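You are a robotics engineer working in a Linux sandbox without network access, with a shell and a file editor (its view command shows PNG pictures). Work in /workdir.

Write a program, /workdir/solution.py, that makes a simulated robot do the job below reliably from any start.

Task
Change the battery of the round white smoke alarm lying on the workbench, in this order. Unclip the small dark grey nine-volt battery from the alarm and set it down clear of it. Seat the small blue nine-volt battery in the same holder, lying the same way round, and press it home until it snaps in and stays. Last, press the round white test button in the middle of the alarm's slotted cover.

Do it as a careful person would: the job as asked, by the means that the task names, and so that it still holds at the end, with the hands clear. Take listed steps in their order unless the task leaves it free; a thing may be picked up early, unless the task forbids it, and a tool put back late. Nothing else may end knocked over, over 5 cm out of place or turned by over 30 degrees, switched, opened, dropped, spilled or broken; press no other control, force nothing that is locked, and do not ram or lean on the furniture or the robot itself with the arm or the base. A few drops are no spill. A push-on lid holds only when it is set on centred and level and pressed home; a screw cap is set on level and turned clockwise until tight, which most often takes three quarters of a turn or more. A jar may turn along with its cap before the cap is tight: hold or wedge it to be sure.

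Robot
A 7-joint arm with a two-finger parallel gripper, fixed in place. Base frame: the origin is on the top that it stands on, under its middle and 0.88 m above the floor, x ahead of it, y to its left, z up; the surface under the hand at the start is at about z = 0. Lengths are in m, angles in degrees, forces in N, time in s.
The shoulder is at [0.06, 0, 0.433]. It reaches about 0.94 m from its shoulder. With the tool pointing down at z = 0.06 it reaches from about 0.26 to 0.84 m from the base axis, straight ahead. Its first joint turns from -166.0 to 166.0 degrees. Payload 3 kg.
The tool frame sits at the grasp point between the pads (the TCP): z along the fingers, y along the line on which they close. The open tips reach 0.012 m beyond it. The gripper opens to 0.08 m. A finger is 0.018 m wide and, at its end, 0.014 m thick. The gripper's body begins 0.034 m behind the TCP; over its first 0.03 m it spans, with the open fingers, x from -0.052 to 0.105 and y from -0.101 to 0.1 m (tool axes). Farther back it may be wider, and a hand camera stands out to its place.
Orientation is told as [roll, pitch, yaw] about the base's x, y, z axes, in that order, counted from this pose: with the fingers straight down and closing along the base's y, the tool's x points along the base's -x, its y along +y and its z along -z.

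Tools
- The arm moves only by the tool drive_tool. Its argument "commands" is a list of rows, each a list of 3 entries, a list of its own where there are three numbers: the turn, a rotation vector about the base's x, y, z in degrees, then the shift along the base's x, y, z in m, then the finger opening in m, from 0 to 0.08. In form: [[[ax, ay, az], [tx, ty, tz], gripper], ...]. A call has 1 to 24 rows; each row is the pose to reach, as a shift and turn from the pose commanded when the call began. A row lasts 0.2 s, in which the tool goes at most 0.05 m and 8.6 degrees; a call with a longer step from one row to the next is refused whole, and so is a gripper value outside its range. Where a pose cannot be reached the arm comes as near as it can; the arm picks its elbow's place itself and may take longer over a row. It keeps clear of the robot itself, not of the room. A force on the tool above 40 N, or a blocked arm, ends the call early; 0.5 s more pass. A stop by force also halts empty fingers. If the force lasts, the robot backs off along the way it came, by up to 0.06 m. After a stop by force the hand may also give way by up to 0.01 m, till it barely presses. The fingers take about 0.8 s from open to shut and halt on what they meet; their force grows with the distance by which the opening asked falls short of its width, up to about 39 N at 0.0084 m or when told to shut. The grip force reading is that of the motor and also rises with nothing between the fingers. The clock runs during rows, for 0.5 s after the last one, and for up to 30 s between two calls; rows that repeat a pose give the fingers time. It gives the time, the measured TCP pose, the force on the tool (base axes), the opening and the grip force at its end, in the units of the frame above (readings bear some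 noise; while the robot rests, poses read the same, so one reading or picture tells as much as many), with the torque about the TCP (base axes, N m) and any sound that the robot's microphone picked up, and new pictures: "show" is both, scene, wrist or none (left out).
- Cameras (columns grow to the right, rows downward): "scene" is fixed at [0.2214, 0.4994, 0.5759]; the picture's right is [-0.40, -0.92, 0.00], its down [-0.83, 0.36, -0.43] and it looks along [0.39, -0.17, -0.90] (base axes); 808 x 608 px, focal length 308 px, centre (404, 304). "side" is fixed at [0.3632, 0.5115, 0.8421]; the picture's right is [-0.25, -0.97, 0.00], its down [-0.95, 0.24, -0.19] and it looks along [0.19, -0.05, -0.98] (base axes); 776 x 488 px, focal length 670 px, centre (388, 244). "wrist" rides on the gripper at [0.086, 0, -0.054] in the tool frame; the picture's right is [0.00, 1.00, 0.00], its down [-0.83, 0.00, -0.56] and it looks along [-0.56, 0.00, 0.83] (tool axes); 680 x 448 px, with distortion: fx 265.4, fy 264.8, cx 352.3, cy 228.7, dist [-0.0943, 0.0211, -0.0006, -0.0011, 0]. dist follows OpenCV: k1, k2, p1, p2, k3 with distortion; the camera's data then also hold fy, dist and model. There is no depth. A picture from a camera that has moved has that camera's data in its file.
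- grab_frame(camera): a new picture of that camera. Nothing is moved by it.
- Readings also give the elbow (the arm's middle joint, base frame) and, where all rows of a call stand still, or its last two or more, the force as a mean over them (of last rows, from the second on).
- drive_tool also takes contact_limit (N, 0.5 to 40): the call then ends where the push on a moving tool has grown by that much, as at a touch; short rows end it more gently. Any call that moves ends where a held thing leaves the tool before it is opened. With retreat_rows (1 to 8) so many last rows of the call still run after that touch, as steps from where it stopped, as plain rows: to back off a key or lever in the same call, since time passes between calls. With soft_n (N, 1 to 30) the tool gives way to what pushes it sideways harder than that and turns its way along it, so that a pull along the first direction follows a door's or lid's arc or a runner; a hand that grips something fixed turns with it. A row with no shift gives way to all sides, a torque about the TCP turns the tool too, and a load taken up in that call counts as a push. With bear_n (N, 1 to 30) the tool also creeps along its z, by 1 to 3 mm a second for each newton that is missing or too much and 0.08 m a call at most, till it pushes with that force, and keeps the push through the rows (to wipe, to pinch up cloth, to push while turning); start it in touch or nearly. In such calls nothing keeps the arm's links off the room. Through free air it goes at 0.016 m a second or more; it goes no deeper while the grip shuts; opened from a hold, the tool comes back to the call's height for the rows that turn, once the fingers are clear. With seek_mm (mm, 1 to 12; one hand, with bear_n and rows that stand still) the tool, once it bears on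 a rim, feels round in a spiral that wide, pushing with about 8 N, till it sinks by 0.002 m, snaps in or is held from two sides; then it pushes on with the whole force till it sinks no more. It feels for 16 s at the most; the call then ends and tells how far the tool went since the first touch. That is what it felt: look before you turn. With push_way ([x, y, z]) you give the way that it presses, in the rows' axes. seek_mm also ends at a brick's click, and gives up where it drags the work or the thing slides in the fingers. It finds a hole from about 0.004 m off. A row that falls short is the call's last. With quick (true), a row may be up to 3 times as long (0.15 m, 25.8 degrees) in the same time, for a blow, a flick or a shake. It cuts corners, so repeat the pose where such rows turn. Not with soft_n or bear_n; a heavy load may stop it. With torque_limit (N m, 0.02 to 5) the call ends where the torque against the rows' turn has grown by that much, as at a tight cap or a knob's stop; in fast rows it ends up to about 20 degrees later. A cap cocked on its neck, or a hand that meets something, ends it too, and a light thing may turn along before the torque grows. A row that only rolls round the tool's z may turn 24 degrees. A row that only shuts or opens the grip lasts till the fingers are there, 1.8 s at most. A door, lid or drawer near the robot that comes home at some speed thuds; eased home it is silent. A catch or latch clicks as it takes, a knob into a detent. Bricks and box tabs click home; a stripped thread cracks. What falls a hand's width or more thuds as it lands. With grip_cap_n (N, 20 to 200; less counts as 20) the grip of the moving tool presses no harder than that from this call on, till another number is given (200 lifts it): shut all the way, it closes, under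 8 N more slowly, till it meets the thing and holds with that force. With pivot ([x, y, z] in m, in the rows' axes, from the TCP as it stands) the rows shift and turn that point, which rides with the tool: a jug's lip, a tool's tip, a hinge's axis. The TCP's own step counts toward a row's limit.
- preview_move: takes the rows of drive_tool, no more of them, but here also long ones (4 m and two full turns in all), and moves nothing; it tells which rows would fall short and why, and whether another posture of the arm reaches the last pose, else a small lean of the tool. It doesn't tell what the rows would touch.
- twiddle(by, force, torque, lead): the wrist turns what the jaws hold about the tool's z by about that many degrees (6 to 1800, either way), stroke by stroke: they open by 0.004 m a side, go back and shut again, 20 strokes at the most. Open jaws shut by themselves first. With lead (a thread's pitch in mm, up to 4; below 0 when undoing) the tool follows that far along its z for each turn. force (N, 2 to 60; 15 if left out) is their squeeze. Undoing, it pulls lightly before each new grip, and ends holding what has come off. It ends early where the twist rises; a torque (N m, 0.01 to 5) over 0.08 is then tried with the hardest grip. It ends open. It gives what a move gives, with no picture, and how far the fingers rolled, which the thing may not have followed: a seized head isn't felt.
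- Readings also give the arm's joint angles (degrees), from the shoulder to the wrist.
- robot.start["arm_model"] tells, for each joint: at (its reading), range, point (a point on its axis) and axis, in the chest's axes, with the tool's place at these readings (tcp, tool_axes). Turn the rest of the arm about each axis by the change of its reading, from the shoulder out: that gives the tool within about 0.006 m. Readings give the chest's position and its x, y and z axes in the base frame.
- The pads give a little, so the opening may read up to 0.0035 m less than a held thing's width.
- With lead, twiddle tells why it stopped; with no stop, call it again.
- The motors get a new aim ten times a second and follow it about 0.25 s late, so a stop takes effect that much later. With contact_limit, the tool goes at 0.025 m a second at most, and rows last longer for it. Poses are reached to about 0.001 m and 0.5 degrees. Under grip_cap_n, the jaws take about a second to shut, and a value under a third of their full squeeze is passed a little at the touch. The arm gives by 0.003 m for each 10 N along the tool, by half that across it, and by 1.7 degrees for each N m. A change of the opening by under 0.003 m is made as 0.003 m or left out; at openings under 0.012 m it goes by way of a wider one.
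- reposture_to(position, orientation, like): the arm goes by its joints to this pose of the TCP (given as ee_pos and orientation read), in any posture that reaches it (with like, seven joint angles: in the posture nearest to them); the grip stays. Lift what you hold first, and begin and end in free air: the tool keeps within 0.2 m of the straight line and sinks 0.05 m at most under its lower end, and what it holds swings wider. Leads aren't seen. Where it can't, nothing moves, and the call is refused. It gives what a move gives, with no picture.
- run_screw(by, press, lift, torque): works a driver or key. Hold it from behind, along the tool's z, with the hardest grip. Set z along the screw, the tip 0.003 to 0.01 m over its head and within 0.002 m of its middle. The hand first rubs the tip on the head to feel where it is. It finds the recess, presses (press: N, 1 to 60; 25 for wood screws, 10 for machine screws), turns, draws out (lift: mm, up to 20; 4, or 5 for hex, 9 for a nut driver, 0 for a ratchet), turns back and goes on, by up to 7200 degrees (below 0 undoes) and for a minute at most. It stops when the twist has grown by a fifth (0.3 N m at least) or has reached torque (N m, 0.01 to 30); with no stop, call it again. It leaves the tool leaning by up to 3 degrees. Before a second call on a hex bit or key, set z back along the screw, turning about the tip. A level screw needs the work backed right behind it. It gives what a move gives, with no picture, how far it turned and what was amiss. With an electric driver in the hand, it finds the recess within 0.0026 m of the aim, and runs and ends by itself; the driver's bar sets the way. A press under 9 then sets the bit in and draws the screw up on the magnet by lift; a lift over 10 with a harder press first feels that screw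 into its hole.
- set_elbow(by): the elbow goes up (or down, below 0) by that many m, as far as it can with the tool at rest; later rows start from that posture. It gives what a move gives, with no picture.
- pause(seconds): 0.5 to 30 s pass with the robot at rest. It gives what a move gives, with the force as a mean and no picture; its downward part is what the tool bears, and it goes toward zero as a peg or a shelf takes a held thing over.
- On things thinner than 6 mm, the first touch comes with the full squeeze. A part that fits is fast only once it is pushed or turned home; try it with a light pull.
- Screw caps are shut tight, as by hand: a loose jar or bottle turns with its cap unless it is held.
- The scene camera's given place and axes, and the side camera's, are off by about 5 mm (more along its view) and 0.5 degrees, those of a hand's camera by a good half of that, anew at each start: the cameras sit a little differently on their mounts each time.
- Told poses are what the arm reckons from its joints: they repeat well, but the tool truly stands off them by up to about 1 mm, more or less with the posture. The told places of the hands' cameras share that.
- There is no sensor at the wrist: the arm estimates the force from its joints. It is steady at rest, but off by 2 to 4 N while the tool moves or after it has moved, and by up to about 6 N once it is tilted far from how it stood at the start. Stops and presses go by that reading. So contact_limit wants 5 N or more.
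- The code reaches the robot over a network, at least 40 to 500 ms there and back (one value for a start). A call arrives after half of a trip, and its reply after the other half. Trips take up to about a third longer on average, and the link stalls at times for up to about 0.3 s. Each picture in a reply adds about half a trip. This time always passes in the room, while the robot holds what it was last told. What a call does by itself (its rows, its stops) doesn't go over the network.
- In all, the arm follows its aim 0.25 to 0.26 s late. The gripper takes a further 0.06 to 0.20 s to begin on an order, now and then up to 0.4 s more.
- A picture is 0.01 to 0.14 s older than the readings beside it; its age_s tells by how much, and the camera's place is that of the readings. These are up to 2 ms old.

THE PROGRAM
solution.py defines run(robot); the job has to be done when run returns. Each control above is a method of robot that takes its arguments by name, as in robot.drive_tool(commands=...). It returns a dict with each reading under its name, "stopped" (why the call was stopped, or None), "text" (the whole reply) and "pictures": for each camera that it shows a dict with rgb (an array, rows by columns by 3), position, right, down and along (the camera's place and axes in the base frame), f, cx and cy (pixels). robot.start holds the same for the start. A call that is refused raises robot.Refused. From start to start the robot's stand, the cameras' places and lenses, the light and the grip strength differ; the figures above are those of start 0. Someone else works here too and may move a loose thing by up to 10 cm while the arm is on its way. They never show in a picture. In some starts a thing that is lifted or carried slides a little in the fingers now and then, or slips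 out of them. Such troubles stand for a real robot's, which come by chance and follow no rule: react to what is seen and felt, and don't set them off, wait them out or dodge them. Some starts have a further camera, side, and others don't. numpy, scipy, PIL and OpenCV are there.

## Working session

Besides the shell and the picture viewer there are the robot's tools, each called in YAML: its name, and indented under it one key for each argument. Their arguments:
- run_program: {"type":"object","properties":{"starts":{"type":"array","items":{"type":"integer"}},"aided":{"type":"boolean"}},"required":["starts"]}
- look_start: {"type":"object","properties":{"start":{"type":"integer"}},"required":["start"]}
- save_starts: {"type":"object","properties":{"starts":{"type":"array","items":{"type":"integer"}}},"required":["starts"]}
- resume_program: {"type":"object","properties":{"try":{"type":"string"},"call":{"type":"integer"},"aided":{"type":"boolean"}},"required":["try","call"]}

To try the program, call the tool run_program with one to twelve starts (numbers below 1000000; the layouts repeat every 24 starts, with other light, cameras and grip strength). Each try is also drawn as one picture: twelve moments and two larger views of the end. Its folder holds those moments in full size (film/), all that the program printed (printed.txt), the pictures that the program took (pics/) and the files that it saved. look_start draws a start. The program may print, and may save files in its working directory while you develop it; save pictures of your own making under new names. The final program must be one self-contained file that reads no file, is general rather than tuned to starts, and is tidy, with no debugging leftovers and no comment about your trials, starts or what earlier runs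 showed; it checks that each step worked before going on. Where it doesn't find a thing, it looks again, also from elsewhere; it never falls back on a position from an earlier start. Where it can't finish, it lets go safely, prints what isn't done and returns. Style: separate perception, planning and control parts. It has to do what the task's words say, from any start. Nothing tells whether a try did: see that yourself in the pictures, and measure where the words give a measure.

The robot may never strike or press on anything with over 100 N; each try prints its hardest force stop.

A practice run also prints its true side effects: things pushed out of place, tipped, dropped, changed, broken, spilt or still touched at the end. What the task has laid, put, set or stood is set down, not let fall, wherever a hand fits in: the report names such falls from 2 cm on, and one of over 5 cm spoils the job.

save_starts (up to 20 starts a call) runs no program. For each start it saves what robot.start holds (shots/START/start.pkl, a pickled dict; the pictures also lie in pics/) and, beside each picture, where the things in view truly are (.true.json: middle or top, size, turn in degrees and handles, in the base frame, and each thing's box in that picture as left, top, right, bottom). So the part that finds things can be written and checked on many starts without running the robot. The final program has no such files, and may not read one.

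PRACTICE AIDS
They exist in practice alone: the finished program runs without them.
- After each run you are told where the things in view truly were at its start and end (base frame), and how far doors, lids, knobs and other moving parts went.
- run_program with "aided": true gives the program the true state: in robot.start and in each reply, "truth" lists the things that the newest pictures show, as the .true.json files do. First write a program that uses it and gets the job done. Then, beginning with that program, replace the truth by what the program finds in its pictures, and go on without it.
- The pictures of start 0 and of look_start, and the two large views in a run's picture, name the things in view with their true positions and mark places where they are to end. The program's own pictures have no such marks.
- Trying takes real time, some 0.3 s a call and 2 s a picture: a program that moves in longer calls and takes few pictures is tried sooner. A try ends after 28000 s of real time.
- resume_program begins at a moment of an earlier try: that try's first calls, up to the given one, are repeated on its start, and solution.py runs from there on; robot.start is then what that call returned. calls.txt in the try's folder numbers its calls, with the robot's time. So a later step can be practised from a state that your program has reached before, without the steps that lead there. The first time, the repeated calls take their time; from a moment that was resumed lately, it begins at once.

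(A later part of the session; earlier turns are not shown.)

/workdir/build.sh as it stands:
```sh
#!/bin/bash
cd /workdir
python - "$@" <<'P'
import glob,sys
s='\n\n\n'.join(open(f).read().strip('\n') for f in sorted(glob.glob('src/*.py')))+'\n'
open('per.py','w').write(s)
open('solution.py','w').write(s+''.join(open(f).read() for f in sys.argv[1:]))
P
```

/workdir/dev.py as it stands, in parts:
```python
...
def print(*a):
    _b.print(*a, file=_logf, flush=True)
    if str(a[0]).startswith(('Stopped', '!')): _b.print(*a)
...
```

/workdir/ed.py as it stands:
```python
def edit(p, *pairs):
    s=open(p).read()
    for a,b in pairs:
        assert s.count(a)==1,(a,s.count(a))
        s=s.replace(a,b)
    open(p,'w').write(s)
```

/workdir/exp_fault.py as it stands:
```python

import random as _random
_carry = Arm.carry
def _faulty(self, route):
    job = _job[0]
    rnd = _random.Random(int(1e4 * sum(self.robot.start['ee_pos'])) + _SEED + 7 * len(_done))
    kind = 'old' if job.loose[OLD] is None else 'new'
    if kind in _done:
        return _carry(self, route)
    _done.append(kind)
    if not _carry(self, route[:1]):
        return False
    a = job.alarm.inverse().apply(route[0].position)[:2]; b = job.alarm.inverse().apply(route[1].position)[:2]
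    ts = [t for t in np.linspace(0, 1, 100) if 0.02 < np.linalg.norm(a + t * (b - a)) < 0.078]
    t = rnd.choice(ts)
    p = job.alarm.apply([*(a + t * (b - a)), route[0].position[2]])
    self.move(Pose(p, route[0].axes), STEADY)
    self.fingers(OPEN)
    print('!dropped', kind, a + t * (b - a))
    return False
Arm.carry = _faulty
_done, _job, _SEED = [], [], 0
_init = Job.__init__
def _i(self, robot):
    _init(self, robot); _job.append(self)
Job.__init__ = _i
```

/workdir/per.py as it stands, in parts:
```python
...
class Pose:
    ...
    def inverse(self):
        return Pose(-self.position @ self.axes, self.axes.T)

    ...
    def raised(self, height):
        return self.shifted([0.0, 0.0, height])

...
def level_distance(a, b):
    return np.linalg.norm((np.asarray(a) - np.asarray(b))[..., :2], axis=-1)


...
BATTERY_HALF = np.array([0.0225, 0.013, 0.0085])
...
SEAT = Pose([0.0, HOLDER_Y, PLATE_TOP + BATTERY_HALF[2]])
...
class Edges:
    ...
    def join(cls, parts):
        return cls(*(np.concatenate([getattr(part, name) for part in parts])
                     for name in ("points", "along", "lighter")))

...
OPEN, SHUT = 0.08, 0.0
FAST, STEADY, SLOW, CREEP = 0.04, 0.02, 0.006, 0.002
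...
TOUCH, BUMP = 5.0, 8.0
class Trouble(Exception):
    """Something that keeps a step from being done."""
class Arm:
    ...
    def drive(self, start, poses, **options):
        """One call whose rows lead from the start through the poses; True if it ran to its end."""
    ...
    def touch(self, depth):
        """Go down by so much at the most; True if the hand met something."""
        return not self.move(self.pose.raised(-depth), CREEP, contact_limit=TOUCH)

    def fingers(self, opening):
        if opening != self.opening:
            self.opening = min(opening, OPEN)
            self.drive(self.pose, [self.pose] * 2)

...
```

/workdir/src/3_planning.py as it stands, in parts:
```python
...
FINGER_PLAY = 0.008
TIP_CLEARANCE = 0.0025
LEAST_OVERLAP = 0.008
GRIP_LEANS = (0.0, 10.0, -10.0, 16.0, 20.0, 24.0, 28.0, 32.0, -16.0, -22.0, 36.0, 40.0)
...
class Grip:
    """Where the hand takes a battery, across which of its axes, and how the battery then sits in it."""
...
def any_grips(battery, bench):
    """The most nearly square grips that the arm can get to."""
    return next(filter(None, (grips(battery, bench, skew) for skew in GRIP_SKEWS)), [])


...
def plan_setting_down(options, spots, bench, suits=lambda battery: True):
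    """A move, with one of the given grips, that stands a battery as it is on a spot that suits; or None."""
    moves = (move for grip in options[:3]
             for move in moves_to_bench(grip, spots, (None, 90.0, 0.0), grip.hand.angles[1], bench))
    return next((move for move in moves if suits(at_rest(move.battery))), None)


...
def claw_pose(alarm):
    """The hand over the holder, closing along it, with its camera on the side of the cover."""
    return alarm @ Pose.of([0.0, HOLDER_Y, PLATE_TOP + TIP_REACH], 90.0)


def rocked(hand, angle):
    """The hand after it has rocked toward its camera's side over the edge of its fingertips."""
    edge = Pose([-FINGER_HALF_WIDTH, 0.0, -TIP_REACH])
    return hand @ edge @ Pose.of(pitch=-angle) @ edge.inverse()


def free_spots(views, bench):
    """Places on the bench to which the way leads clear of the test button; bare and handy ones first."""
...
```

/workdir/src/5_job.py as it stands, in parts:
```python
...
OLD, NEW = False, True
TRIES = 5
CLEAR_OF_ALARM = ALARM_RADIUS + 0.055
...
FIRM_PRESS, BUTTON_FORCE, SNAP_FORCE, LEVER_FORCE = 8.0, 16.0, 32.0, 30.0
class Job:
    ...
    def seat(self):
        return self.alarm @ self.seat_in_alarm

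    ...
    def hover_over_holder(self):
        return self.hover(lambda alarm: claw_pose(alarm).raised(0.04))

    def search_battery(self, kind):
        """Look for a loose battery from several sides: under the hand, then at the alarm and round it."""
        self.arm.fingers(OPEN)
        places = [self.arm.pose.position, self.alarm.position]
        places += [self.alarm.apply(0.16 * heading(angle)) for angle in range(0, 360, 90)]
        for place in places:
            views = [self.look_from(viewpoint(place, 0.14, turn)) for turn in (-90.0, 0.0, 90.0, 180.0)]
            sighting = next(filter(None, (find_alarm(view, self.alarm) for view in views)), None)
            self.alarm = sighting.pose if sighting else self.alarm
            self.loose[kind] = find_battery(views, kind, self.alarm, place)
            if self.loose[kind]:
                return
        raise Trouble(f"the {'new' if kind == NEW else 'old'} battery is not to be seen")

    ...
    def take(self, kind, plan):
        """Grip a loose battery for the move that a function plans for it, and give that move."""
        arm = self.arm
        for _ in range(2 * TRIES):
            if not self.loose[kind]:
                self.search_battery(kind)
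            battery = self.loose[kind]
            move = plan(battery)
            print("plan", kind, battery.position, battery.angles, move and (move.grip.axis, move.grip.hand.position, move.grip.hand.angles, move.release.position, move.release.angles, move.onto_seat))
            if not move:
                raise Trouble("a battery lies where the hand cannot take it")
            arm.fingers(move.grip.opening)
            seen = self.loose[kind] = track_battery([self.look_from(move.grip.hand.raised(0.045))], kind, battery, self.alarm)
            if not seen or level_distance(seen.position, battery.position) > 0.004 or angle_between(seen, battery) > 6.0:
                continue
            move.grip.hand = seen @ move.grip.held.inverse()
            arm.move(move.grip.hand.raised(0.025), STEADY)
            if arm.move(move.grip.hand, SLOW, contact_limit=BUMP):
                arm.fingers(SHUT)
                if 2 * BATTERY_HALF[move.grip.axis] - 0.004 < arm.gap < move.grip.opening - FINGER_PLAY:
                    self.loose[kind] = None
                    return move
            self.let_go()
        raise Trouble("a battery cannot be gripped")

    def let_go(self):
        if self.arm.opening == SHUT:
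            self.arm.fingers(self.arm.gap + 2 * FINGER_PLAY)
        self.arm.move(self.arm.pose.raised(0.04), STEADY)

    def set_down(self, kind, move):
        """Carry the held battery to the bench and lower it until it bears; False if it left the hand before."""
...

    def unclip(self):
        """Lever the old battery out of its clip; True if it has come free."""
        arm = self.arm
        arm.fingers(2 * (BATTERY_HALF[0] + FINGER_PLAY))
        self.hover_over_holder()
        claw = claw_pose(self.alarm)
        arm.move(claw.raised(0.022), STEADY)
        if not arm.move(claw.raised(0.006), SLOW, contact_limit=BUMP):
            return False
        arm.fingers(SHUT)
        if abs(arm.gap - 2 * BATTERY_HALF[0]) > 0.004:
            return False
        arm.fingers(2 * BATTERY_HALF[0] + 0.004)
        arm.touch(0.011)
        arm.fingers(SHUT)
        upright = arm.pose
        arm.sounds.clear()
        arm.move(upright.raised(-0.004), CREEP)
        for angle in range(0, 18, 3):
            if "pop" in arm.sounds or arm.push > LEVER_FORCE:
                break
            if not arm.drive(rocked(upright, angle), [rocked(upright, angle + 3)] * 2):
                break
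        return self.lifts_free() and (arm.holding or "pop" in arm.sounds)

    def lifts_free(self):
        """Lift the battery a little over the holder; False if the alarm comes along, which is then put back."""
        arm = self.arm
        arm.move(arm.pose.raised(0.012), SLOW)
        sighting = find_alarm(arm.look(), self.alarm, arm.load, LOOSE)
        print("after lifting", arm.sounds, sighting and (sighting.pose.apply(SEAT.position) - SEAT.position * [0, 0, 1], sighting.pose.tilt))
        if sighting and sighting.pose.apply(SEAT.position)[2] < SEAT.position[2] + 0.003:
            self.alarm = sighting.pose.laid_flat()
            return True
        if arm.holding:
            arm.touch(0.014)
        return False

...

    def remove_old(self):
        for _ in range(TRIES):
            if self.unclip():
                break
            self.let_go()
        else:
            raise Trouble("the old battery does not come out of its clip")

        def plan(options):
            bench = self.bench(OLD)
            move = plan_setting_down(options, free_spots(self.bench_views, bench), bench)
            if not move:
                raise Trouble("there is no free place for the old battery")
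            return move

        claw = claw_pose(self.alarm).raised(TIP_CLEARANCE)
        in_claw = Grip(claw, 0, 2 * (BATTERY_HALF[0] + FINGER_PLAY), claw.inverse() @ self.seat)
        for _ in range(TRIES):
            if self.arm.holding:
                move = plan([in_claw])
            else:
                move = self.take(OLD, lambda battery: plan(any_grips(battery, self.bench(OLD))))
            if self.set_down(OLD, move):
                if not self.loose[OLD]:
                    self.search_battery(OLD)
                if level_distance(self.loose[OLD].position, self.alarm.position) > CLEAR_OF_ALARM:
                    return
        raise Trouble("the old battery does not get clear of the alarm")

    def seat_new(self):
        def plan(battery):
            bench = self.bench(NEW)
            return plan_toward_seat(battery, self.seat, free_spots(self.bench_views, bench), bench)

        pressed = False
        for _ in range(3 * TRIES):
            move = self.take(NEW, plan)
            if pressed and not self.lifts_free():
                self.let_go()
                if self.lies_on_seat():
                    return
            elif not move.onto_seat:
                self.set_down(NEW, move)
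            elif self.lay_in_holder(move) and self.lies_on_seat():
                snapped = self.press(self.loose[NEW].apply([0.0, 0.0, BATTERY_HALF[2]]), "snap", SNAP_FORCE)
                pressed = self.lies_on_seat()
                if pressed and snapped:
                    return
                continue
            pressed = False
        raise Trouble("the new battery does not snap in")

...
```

```bash
cd /workdir && python - <<'P'
from ed import edit
s=open('src/5_job.py').read()
a=s[s.index("    def unclip(self):"):s.index("    def lifts_free(self):")]
b='''    def unclip(self):
        """Lever the old battery out of its clip; True if it has come free and is in the hand."""
        arm = self.arm
        arm.fingers(CLAW_OPENING)
        self.hover_over_holder()
        claw = claw_pose(self.alarm)
        arm.sounds.clear()
        arm.move(claw.raised(0.022), STEADY)
        if not arm.move(claw.raised(0.006), SLOW, contact_limit=BUMP):
            return False
        arm.fingers(SHUT)
        if abs(arm.gap - 2 * BATTERY_HALF[0]) > 0.004:
            return False
        arm.fingers(2 * BATTERY_HALF[0] + 0.004)
        arm.touch(0.011)
        arm.fingers(SHUT)
        upright = arm.pose
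        strokes = [upright.raised(0.004)] + [rocked(upright, angle) for angle in range(0, 19, 3)]
        for start, end in zip(strokes, strokes[1:]):
            if arm.sounds[-1:] == ["pop"] or arm.push > LEVER_FORCE or not arm.drive(start, [end] * 2):
                break
        return self.lifts_free() and arm.holding

'''
c=s[s.index("    def remove_old(self):"):s.index("    def seat_new(self):")]
d='''    def remove_old(self):
        def plan(options):
            bench = self.bench(OLD)
            return plan_setting_down(options, free_spots(self.bench_views, bench), bench)

        battery = self.seat
        for _ in range(2 * TRIES):
            if fills_holder(battery, self.seat):
                move = self.unclip() and plan([claw_grip(self.alarm)])
                if move is None:
                    raise Trouble("there is no free place for the old battery")
            else:
                move = self.take(OLD, lambda battery: plan(any_grips(battery, self.bench(OLD))))
            placed = move and self.set_down(OLD, move)
            if not move:
                self.let_go()
            battery = self.loose[OLD] or self.search_battery(OLD)
            if placed and level_distance(battery.position, self.alarm.position) > CLEAR_OF_ALARM:
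                return
        raise Trouble("the old battery does not come clear of the alarm")

'''
edit('src/5_job.py',(a,b),(c,d),
("""            if self.loose[kind]:
                return
        raise Trouble(f"the""","""            if self.loose[kind]:
                return self.loose[kind]
        raise Trouble(f"the"""),
("""            if not self.loose[kind]:
                self.search_battery(kind)
            battery = self.loose[kind]
""","""            battery = self.loose[kind] or self.search_battery(kind)
"""),
("""        self.hover_over_holder()
        claw = claw_pose(self.alarm)
""","""        self.hover_over_holder()
        self.loose[OLD] = None
        claw = claw_pose(self.alarm)
"""))
edit('src/3_planning.py',
("def rocked(hand",'''def claw_grip(alarm):
    hand = claw_pose(alarm).raised(TIP_CLEARANCE)
    return Grip(hand, 0, CLAW_OPENING, hand.inverse() @ alarm @ SEAT)


def fills_holder(battery, seat):
    """Whether a battery lies in the holder or so near to it that the claw takes it."""
    return level_distance(battery.position, seat.position) < 0.005 and abs(battery.axes[:, 0] @ seat.axes[:, 0]) > 0.98


def rocked(hand'''),
("TIP_CLEARANCE = 0.0025\n","CLAW_OPENING = 2 * (BATTERY_HALF[0] + FINGER_PLAY)\nTIP_CLEARANCE = 0.0025\n"))
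P
sed -i 's/_SEED = \[\], \[\], 0/_SEED = [], [], 0/' exp_fault.py; ./build.sh dev.py exp_fault.py
```

```text
(no output)
```

run_program:
  starts: [3,8,9,10,13,14]
  aided: true

```text
start 3: the program ran to its end; ended at 278 s after 172 calls; force stops 0; side effects: none; picture: runs/017_start3/film.png
truly, at the start (base frame, m): smoke alarm middle [0.537, 0.509, 0.017], turned -135.0 degrees; smoke alarm test key middle [0.519, 0.527, 0.036], slid to -0.0 (shut 0.0, open 0.002); hanging cleat middle [0.453, 0.141, 0.019], turned -132.0 degrees; cordless drill chuck middle [0.519, -0.05, 0.19], turned to 0.0 degrees (shut 0.0, open 360.0); cordless drill trigger middle [0.56, -0.069, 0.145], slid to -0.0 (shut 0.0, open 0.008); cordless drill direction switch middle [0.586, -0.074, 0.226], slid to -0.0 (shut 0.0, open 0.013); cup hinge middle [0.629, 0.113, 0.01], turned -105.0 degrees; old nine volt battery middle [0.556, 0.491, 0.031], turned -135.0 degrees; cordless drill middle [0.599, -0.087, 0.141], turned 155.0 degrees; battery pack middle [0.589, -0.082, 0.031], turned 155.0 degrees
truly, at the end (base frame, m): smoke alarm middle [0.534, 0.506, 0.017], turned -136.0 degrees; smoke alarm test key middle [0.516, 0.525, 0.036], slid to -0.0 (shut 0.0, open 0.002); new nine volt battery middle [0.553, 0.488, 0.031], turned -135.0 degrees; old nine volt battery middle [0.414, 0.424, 0.009], turned -142.0 degrees; safety goggles middle [0.75, 0.75, 0.037], turned -115.0 degrees; outlet tester middle [0.834, 0.58, 0.011], turned -135.0 degrees; battery pack middle [0.788, 0.307, 0.031], turned -135.0 degrees; hanging cleat middle [0.453, 0.141, 0.019], turned -132.0 degrees
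truly, parts that move: smoke alarm test key slides from 0 (shut) to 2 (open) mm: -0 at the start, -0 to 2 on the way, -0 at the end; cordless drill chuck turns from 0 (shut) to 360 (open) degrees: 0 at the start, 0 to 0 on the way, 0 at the end; cordless drill trigger slides from 0 (shut) to 8 (open) mm: -0 at the start, -0 to -0 on the way, -0 at the end; cordless drill direction switch slides from 0 (shut) to 13 (open) mm: -0 at the start, -0 to -0 on the way, -0 at the end
!dropped old [0.0397 0.011 ]
!dropped new [-0.0691 -0.0117]

start 8: the program ran to its end; ended at 262 s after 157 calls; force stops 0; side effects: none; picture: runs/017_start8/film.png
truly, at the start (base frame, m): smoke alarm middle [0.467, 0.509, 0.017], turned -135.0 degrees; smoke alarm test key middle [0.448, 0.527, 0.036], slid to -0.0 (shut 0.0, open 0.002); hanging cleat middle [0.382, 0.141, 0.019], turned -132.0 degrees; cordless drill chuck middle [0.449, -0.05, 0.19], turned to 0.0 degrees (shut 0.0, open 360.0); cup hinge middle [0.558, 0.113, 0.01], turned -105.0 degrees; old nine volt battery middle [0.485, 0.491, 0.031], turned -135.0 degrees; cordless drill trigger middle [0.489, -0.069, 0.145], slid to -0.0 (shut 0.0, open 0.008); cordless drill middle [0.529, -0.087, 0.141], turned 155.0 degrees; battery pack middle [0.717, 0.307, 0.031], turned -135.0 degrees; battery pack middle [0.518, -0.082, 0.031], turned 155.0 degrees
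truly, at the end (base frame, m): smoke alarm middle [0.466, 0.509, 0.017], turned -136.0 degrees; smoke alarm test key middle [0.447, 0.528, 0.036], slid to -0.0 (shut 0.0, open 0.002); new nine volt battery middle [0.484, 0.491, 0.031], turned -135.0 degrees; old nine volt battery middle [0.343, 0.427, 0.009], turned -154.0 degrees; safety goggles middle [0.679, 0.75, 0.037], turned -115.0 degrees; outlet tester middle [0.764, 0.58, 0.011], turned -135.0 degrees; battery pack middle [0.717, 0.307, 0.031], turned -135.0 degrees; hanging cleat middle [0.382, 0.141, 0.019], turned -132.0 degrees
truly, parts that move: smoke alarm test key slides from 0 (shut) to 2 (open) mm: -0 at the start, -0 to 2 on the way, -0 at the end; cordless drill chuck turns from 0 (shut) to 360 (open) degrees: 0 at the start, 0 to 0 on the way, 0 at the end; cordless drill trigger slides from 0 (shut) to 8 (open) mm: -0 at the start, -0 to -0 on the way, -0 at the end
!dropped old [0.0495 0.0096]
!dropped new [-0.0725 -0.0131]

start 9: the program ran to its end; ended at 221 s after 141 calls; force stops 0; side effects: none; picture: runs/017_start9/film.png
truly, at the start (base frame, m): smoke alarm middle [0.502, 0.544, 0.017], turned -135.0 degrees; smoke alarm test key middle [0.484, 0.563, 0.036], slid to -0.0 (shut 0.0, open 0.002); cordless drill chuck middle [0.484, -0.015, 0.19], turned to 0.0 degrees (shut 0.0, open 360.0); cordless drill direction switch middle [0.55, -0.039, 0.226], slid to -0.0 (shut 0.0, open 0.013); cordless drill trigger middle [0.524, -0.033, 0.145], slid to -0.0 (shut 0.0, open 0.008); cordless drill middle [0.564, -0.052, 0.141], turned 155.0 degrees; hanging cleat middle [0.417, 0.177, 0.019], turned -132.0 degrees; cup hinge middle [0.593, 0.148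, 0.01], turned -105.0 degrees; battery pack middle [0.553, -0.047, 0.031], turned 155.0 degrees; cup hinge middle [0.759, 0.011, 0.01], turned -35.0 degrees
truly, at the end (base frame, m): smoke alarm middle [0.501, 0.541, 0.017], turned -136.0 degrees; smoke alarm test key middle [0.483, 0.559, 0.036], slid to -0.0 (shut 0.0, open 0.002); new nine volt battery middle [0.52, 0.523, 0.031], turned -135.0 degrees; old nine volt battery middle [0.379, 0.461, 0.009], turned -134.0 degrees; safety goggles middle [0.714, 0.785, 0.037], turned -115.0 degrees; outlet tester middle [0.799, 0.615, 0.011], turned -135.0 degrees; battery pack middle [0.752, 0.342, 0.031], turned -135.0 degrees; hanging cleat middle [0.417, 0.177, 0.019], turned -132.0 degrees
truly, parts that move: smoke alarm test key slides from 0 (shut) to 2 (open) mm: -0 at the start, -0 to 2 on the way, -0 at the end; cordless drill chuck turns from 0 (shut) to 360 (open) degrees: 0 at the start, 0 to 0 on the way, 0 at the end; cordless drill direction switch slides from 0 (shut) to 13 (open) mm: -0 at the start, -0 to -0 on the way, -0 at the end; cordless drill trigger slides from 0 (shut) to 8 (open) mm: -0 at the start, -0 to -0 on the way, -0 at the end
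!dropped old [0.0272 0.0156]
!dropped new [-0.0301  0.0107]

start 10: the program ran to its end; ended at 334 s after 177 calls; force stops 0; side effects: new battery tipped; picture: runs/017_start10/film.png
truly, at the start (base frame, m): smoke alarm middle [0.467, 0.509, 0.017], turned -135.0 degrees; smoke alarm test key middle [0.448, 0.527, 0.036], slid to -0.0 (shut 0.0, open 0.002); cordless drill chuck middle [0.449, -0.05, 0.19], turned to 0.0 degrees (shut 0.0, open 360.0); cordless drill direction switch middle [0.515, -0.074, 0.226], slid to -0.0 (shut 0.0, open 0.013); cordless drill trigger middle [0.489, -0.069, 0.145], slid to -0.0 (shut 0.0, open 0.008); cordless drill middle [0.529, -0.087, 0.141], turned 155.0 degrees; hanging cleat middle [0.382, 0.141, 0.019], turned -132.0 degrees; cup hinge middle [0.558, 0.113, 0.01], turned -105.0 degrees; battery pack middle [0.518, -0.082, 0.031], turned 155.0 degrees; cup hinge middle [0.724, -0.024, 0.01], turned -35.0 degrees; battery charger plug middle [0.868, -0.034, 0.195], turned -135.0 degrees; battery pack middle [0.717, 0.307, 0.031], turned -135.0 degrees; spanner middle [0.689, -0.173, 0.589], turned 123.0 degrees
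truly, at the end (base frame, m): smoke alarm middle [0.467, 0.509, 0.017], turned -135.0 degrees; smoke alarm test key middle [0.448, 0.527, 0.036], slid to -0.0 (shut 0.0, open 0.002); new nine volt battery middle [0.247, 0.354, 0.009], turned 161.0 degrees; old nine volt battery middle [0.324, 0.4, 0.009], turned 48.0 degrees; hanging cleat middle [0.382, 0.141, 0.019], turned -132.0 degrees; cup hinge middle [0.558, 0.113, 0.01], turned -105.0 degrees
truly, parts that move: smoke alarm test key slides from 0 (shut) to 2 (open) mm: -0 at the start, -0 to -0 on the way, -0 at the end; cordless drill chuck turns from 0 (shut) to 360 (open) degrees: 0 at the start, 0 to 0 on the way, 0 at the end; cordless drill direction switch slides from 0 (shut) to 13 (open) mm: -0 at the start, -0 to -0 on the way, -0 at the end; cordless drill trigger slides from 0 (shut) to 8 (open) mm: -0 at the start, -0 to -0 on the way, -0 at the end
!dropped old [0.0538 0.0064]
!dropped new [-0.0443  0.0024]
Stopped because a battery cannot be gripped. Not done: seating the new battery, pressing the test button.

start 13: the program ran to its end; ended at 195 s after 128 calls; force stops 0; side effects: none; picture: runs/017_start13/film.png
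truly, at the start (base frame, m): smoke alarm middle [0.502, 0.544, 0.017], turned -135.0 degrees; smoke alarm test key middle [0.484, 0.563, 0.036], slid to -0.0 (shut 0.0, open 0.002)
truly, at the end (base frame, m): smoke alarm middle [0.499, 0.544, 0.017], turned -136.0 degrees; smoke alarm test key middle [0.481, 0.563, 0.036], slid to -0.0 (shut 0.0, open 0.002); new nine volt battery middle [0.518, 0.525, 0.031], turned -136.0 degrees; old nine volt battery middle [0.378, 0.461, 0.009], turned -158.0 degrees; safety goggles middle [0.714, 0.785, 0.037], turned -115.0 degrees; outlet tester middle [0.799, 0.615, 0.011], turned -135.0 degrees; battery pack middle [0.752, 0.342, 0.031], turned -135.0 degrees; hanging cleat middle [0.417, 0.177, 0.019], turned -132.0 degrees
truly, parts that move: smoke alarm test key slides from 0 (shut) to 2 (open) mm: -0 at the start, -0 to 2 on the way, -0 at the end
!dropped old [0.0272 0.0151]

start 14: the program ran to its end; ended at 199 s after 126 calls; force stops 0; side effects: none; picture: runs/017_start14/film.png
truly, at the start (base frame, m): smoke alarm middle [0.467, 0.509, 0.017], turned -135.0 degrees; smoke alarm test key middle [0.448, 0.527, 0.036], slid to -0.0 (shut 0.0, open 0.002); old nine volt battery middle [0.485, 0.491, 0.031], turned -135.0 degrees; hanging cleat middle [0.382, 0.141, 0.019], turned -132.0 degrees
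truly, at the end (base frame, m): smoke alarm middle [0.465, 0.506, 0.017], turned -135.0 degrees; smoke alarm test key middle [0.446, 0.524, 0.036], slid to -0.0 (shut 0.0, open 0.002); new nine volt battery middle [0.483, 0.488, 0.031], turned -135.0 degrees; old nine volt battery middle [0.344, 0.424, 0.023], turned -108.0 degrees; safety goggles middle [0.679, 0.75, 0.037], turned -115.0 degrees; outlet tester middle [0.764, 0.58, 0.011], turned -135.0 degrees; battery pack middle [0.717, 0.307, 0.031], turned -135.0 degrees; hanging cleat middle [0.382, 0.141, 0.019], turned -132.0 degrees
truly, parts that move: smoke alarm test key slides from 0 (shut) to 2 (open) mm: -0 at the start, -0 to 2 on the way, -0 at the end
!dropped old [0.0643 0.0029]
!dropped new [-0.05   -0.0006]
```

```bash
cd /workdir && cat > lg.py <<'E'
import sys,re
for d in sys.argv[1:]:
    print('==',d); T=''
    L=open(d+'/log.txt').read().replace('\n ',' ').split('\n')
    raw=open(d+'/log.txt').read().split('\n')
    for l in raw:
        if l.startswith('       ['): T=l.strip(); continue
        if l.startswith('#'):
            if 'heard' in l or ('stopped' in l and 'by as much as was asked' not in l):
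                print(' ',' '.join(l.split()[:3]).replace('remove_old>','').replace('seat_new>',''), re.sub(r'.* g ','g ',l)[:90].replace('the force on the tool changed by as much as was asked; the commanded','touch'))
        elif l.startswith('merit'):
            v=[float(x) for x in re.findall(r'[\d.]+',l)]; print('  merit',max(v,default=0))
        elif l.startswith('plan'):
            n=re.findall(r'-?\d+\.?\d*(?:e-?\d+)?',l); n=[float(x) for x in n]
            f=lambda a,k=1:[round(x*k) for x in a]
            print('  plan',l.split()[1],f(n[:3],1e3),f(n[3:6]),'axis',f(n[6:7]),f(n[10:13]),'->',f(n[13:16],1e3),f(n[16:19]),l.split()[-1],'| true',re.findall(r"\('%s', (.*?)\)"%('new' if l.split()[1]=='True' else 'old'),T))
        elif l.startswith(('!','Stopped','Traceback')): print(' ',l[:150])
E
python lg.py runs/017_start{10,3,8,13}
```

```text
== runs/017_start10
  merit 0.89
  #28 57.0 unclip g 0.0443  {'heard': 'pop'}
  !dropped old [0.0538 0.0064]
  merit 0.89
  plan False [415, 436, 22] [-120, 90, -72] axis [1] [0, 0, -132] -> [345, 423, 22] [0, 0, -132] False) | true ['[0.414, 0.435, 0.023], 48.0, 90']
  plan True [524, 624, 8] [0, 0, 135] axis [0] [0, 10, -135] -> [487, 490, 39] [0, 10, -45] True) | true ['[0.524, 0.622, 0.009], 135.0, 0']
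  !dropped new [-0.0443  0.0024]
  merit 0.75
  plan True [533, 585, 8] [-180, 0, 161] axis [0] [0, 0, -109] -> [247, 354, 14] [0, 0, -109] False) | true ['[0.533, 0.584, 0.009], 160.0, 180']
  plan True [248, 354, 8] [-180, 0, 161] axis [0] [0, -22, 71] -> [241, 357, 21] [0, 48, 152] False) | true ['[0.247, 0.354, 0.009], 161.0, 180']
  plan True [248, 355, 8] [-180, 0, 161] axis [0] [0, -22, 71] -> [241, 357, 21] [0, 48, 152] False) | true ['[0.247, 0.354, 0.009], 161.0, 180']
  plan True [248, 355, 8] [-180, 0, 161] axis [0] [0, -22, 71] -> [241, 357, 21] [0, 48, 152] False) | true ['[0.247, 0.354, 0.009], 161.0, 180']
  plan True [248, 355, 8] [-180, 0, 161] axis [0] [0, -22, 71] -> [241, 357, 21] [0, 48, 152] False) | true ['[0.247, 0.354, 0.009], 161.0, 180']
  plan True [248, 355, 8] [-180, 0, 161] axis [0] [0, -22, 71] -> [241, 357, 21] [0, 48, 152] False) | true ['[0.247, 0.354, 0.009], 161.0, 180']
  plan True [248, 354, 8] [-180, 0, 161] axis [0] [0, -22, 71] -> [241, 357, 21] [0, 48, 152] False) | true ['[0.247, 0.354, 0.009], 161.0, 180']
  plan True [248, 355, 8] [-180, 0, 161] axis [0] [0, -22, 71] -> [241, 357, 21] [0, 48, 152] False) | true ['[0.247, 0.354, 0.009], 161.0, 180']
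  plan True [248, 355, 8] [-180, 0, 161] axis [0] [0, -22, 71] -> [241, 357, 21] [0, 48, 152] False) | true ['[0.247, 0.354, 0.009], 161.0, 180']
  plan True [248, 355, 8] [-180, 0, 161] axis [0] [0, -22, 71] -> [241, 357, 21] [0, 48, 152] False) | true ['[0.247, 0.354, 0.009], 161.0, 180']
  plan True [248, 355, 8] [-180, 0, 161] axis [0] [0, -22, 71] -> [241, 357, 21] [0, 48, 152] False) | true ['[0.247, 0.354, 0.009], 161.0, 180']
  Stopped because a battery cannot be gripped. Not done: seating the new battery, pressing the test button.
== runs/017_start3
  merit 0.86
  #28 42.9 unclip g 0.0442  {'heard': 'pop'}
  !dropped old [0.0397 0.011 ]
  merit 0.65
  plan False [517, 466, 32] [0, 0, -141] axis [0] [0, 0, -51] -> [414, 423, 14] [0, 0, -51] False) | true ['[0.515, 0.467, 0.031], -141.0, 0']
  plan True [596, 620, 8] [0, 0, 135] axis [0] [0, 20, -135] -> [559, 487, 40] [0, 20, -46] True) | true ['[0.594, 0.622, 0.009], 135.0, 0']
  !dropped new [-0.0691 -0.0117]
  merit 0.78
  plan True [588, 576, 13] [90, 0, 134] axis [0] [0, 10, -136] -> [314, 354, 16] [0, 10, -136] False) | true ['[0.588, 0.578, 0.013], 134.0, 90']
  plan True [316, 354, 13] [90, 0, 134] axis [0] [0, 24, 44] -> [316, 353, 19] [0, -25, 144] False) | true ['[0.313, 0.355, 0.013], 134.0, 90']
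  plan True [323, 348, 8] [0, 0, -126] axis [0] [0, 0, -36] -> [556, 488, 38] [0, 0, -46] True) | true ['[0.322, 0.349, 0.009], -126.0, 0']
  #155 255.0 press g 0.0  {'heard': 'snap'}
  #168 271.8 test_alarm>press g 0.0  {'heard': 'click, click'}
== runs/017_start8
  merit 0.9
  #28 45.4 unclip g 0.0442  {'heard': 'pop'}
  !dropped old [0.0495 0.0096]
  merit 0.8
  plan False [436, 467, 32] [0, 0, -153] axis [0] [0, 0, 117] -> [343, 426, 14] [0, 0, 117] False) | true ['[0.436, 0.467, 0.031], -154.0, 0']
  plan True [524, 622, 8] [0, 0, 135] axis [0] [0, 10, -135] -> [486, 491, 39] [0, 10, -45] True) | true ['[0.524, 0.622, 0.009], 135.0, 0']
  !dropped new [-0.0725 -0.0131]
  merit 0.96
  plan True [510, 573, 13] [90, 0, 137] axis [0] [0, 0, -133] -> [244, 358, 14] [0, 0, -133] False) | true ['[0.51, 0.572, 0.013], 137.0, 90']
  plan True [244, 357, 13] [90, 0, 137] axis [0] [0, 24, 47] -> [246, 357, 19] [0, -25, 153] False) | true ['[0.244, 0.357, 0.013], 137.0, 90']
  plan True [252, 354, 8] [0, 0, -117] axis [0] [0, 0, -27] -> [485, 492, 38] [0, 0, -46] True) | true ['[0.252, 0.354, 0.009], -117.0, 0']
  #140 237.1 press g 0.0  {'heard': 'snap'}
  #152 253.9 test_alarm>press g 0.0  {'heard': 'click'}
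== runs/017_start13
  merit 0.89
  #28 44.6 unclip g 0.0441  {'heard': 'pop'}
  !dropped old [0.0272 0.0151]
  merit 0.69
  plan False [498, 511, 32] [0, 0, -158] axis [0] [0, 0, 112] -> [379, 460, 14] [0, 0, 112] False) | true ['[0.497, 0.511, 0.031], -158.0, 0']
  plan True [561, 657, 8] [0, 0, 135] axis [0] [0, 24, -135] -> [524, 523, 40] [0, 24, -46] True) | true ['[0.559, 0.657, 0.009], 135.0, 0']
  #65 108.2 lay_in_holder>aim_at_seat>_faulty>carry>move g 0.0302 stopped in row 3: the held thing left the tool; the commanded pose is now the mea
  merit 0.9
  plan True [553, 653, 8] [0, 0, 140] axis [0] [0, 20, -130] -> [523, 524, 40] [0, 20, -46] True) | true ['[0.552, 0.653, 0.009], 141.0, 0']
  #111 172.4 press g 0.0  {'heard': 'snap'}
  #123 188.1 test_alarm>press g 0.0  {'heard': 'click'}
  #126 192.0 test_alarm>press>move g 0.0  {'heard': 'click'}
```

```bash
cd /workdir && grep -n "^plan\|^#" runs/017_start10/log.txt | awk '/plan True \[0.24/{c++} c==1||c==2' | sed 's/seat_new>//' | cut -c1-260 | head -24
```

```text
127:plan True [0.2477 0.3536 0.0085] [-180.        0.      160.9145] (0, array([0.2466, 0.3503, 0.017 ]), array([ -0.    , -22.    ,  70.9145]), array([0.2407, 0.3568, 0.0213]), array([  0.    ,  48.    , 152.1688]), False)
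128:#93 192.6 take>fingers [0.2471, 0.3539, 0.055] [-0.1, -0.1, -109.3] F [-0.2, 0.0, -1.5] g 0.0605  
129:#94 194.1 take>look_from>hop>rise>move [0.2472, 0.3536, 0.1006] [-0.1, -0.1, -109.3] F [1.6, 1.0, 2.1] g 0.0605  
130:#95 199.1 take>look_from>hop>move [0.247, 0.3504, 0.0994] [0.4, -18.9, 94.1] F [-1.8, 0.5, 0.2] g 0.0605  
131:#96 200.7 take>look_from>hop>move [0.2472, 0.3506, 0.0999] [0.1, -21.4, 72.6] F [-0.5, -0.2, 0.8] g 0.0605  
132:#97 201.8 take>look_from>hop>move [0.2472, 0.3517, 0.0977] [0.2, -21.5, 72.6] F [0.1, 0.5, 1.4] g 0.0605  {'out of reach, approached as far as the arm can': 'row 1 (row 1: joint 6 at its end (1 is at the shoulder); short by 0.016 m and 1.0 degrees)'}
133:#98 203.1 take>look_from>look [0.247, 0.3516, 0.0976] [0.2, -21.4, 72.6] F [0.2, 0.3, 1.2] g 0.0605  
135:#99 204.5 take>move [0.2469, 0.3517, 0.0946] [0.2, -21.4, 72.6] F [-0.1, 1.6, 1.2] g 0.0605  {'out of reach, approached as far as the arm can': 'row 1 (row 1: joint 6 at its end (1 is at the shoulder); short by 0.015 m and 1.0 degrees)'}
136:#100 205.9 take>move [0.2477, 0.3524, 0.0895] [0.1, -20.9, 72.1] F [-2.0, -2.3, 1.2] g 0.0605  {'out of reach, approached as far as the arm can': 'row 2 (row 2: joint 6 at its end (1 is at the shoulder); short by 0.007 m and 0.0 degrees)'}
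137:#101 207.9 take>fingers [0.2477, 0.3525, 0.0895] [0.5, -20.9, 71.9] F [-1.7, -0.2, 2.4] g 0.0  
138:#102 209.7 take>let_go>fingers [0.2477, 0.3525, 0.0895] [0.5, -20.9, 71.9] F [-1.7, -0.3, 2.3] g 0.0158  
139:#103 211.4 take>let_go>move [0.2473, 0.352, 0.1299] [0.5, -20.9, 71.9] F [-1.6, 0.3, 0.7] g 0.0158  
140:plan True [0.2482 0.3548 0.0085] [-180.        0.      160.8922] (0, array([0.2471, 0.3515, 0.017 ]), array([ -0.    , -22.    ,  70.8922]), array([0.2407, 0.3568, 0.0213]), array([  0.    ,  48.    , 152.1688]), False)
141:#104 213.9 take>fingers [0.2473, 0.3521, 0.1296] [0.5, -20.9, 71.9] F [-1.6, 0.2, 0.6] g 0.0612  
142:#105 215.4 take>look_from>hop>move [0.2476, 0.3525, 0.0949] [0.1, -21.3, 71.6] F [-1.6, 0.2, -0.2] g 0.0612  {'out of reach, approached as far as the arm can': 'row 3 (row 3: joint 6 at its end (1 is at the shoulder); short by 0.016 m and 1.0 degrees)'}
143:#106 216.6 take>look_from>look [0.2476, 0.3524, 0.095] [0.1, -21.3, 71.6] F [-1.6, 0.2, -0.2] g 0.0612  
145:#107 218.2 take>move [0.2476, 0.3525, 0.0926] [0.1, -21.3, 71.6] F [-0.3, -0.4, 1.7] g 0.0612  {'out of reach, approached as far as the arm can': 'row 1 (row 1: joint 6 at its end (1 is at the shoulder); short by 0.015 m and 0.0 degrees)'}
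146:#108 219.6 take>move [0.2486, 0.3529, 0.0871] [0.6, -20.7, 71.4] F [-0.7, 0.9, 2.8] g 0.0612  {'out of reach, approached as far as the arm can': 'row 2 (row 2: joint 6 at its end (1 is at the shoulder); short by 0.006 m and 0.0 degrees)'}
147:#109 221.7 take>fingers [0.2486, 0.3529, 0.0872] [0.6, -20.7, 71.4] F [-0.7, 0.9, 2.8] g 0.0  
148:#110 223.2 take>let_go>fingers [0.2486, 0.3529, 0.0872] [0.6, -20.7, 71.4] F [-0.7, 1.0, 2.7] g 0.0158  
149:#111 224.8 take>let_go>move [0.2485, 0.3526, 0.1272] [0.5, -20.8, 71.4] F [1.0, 0.7, -0.4] g 0.0158  
```

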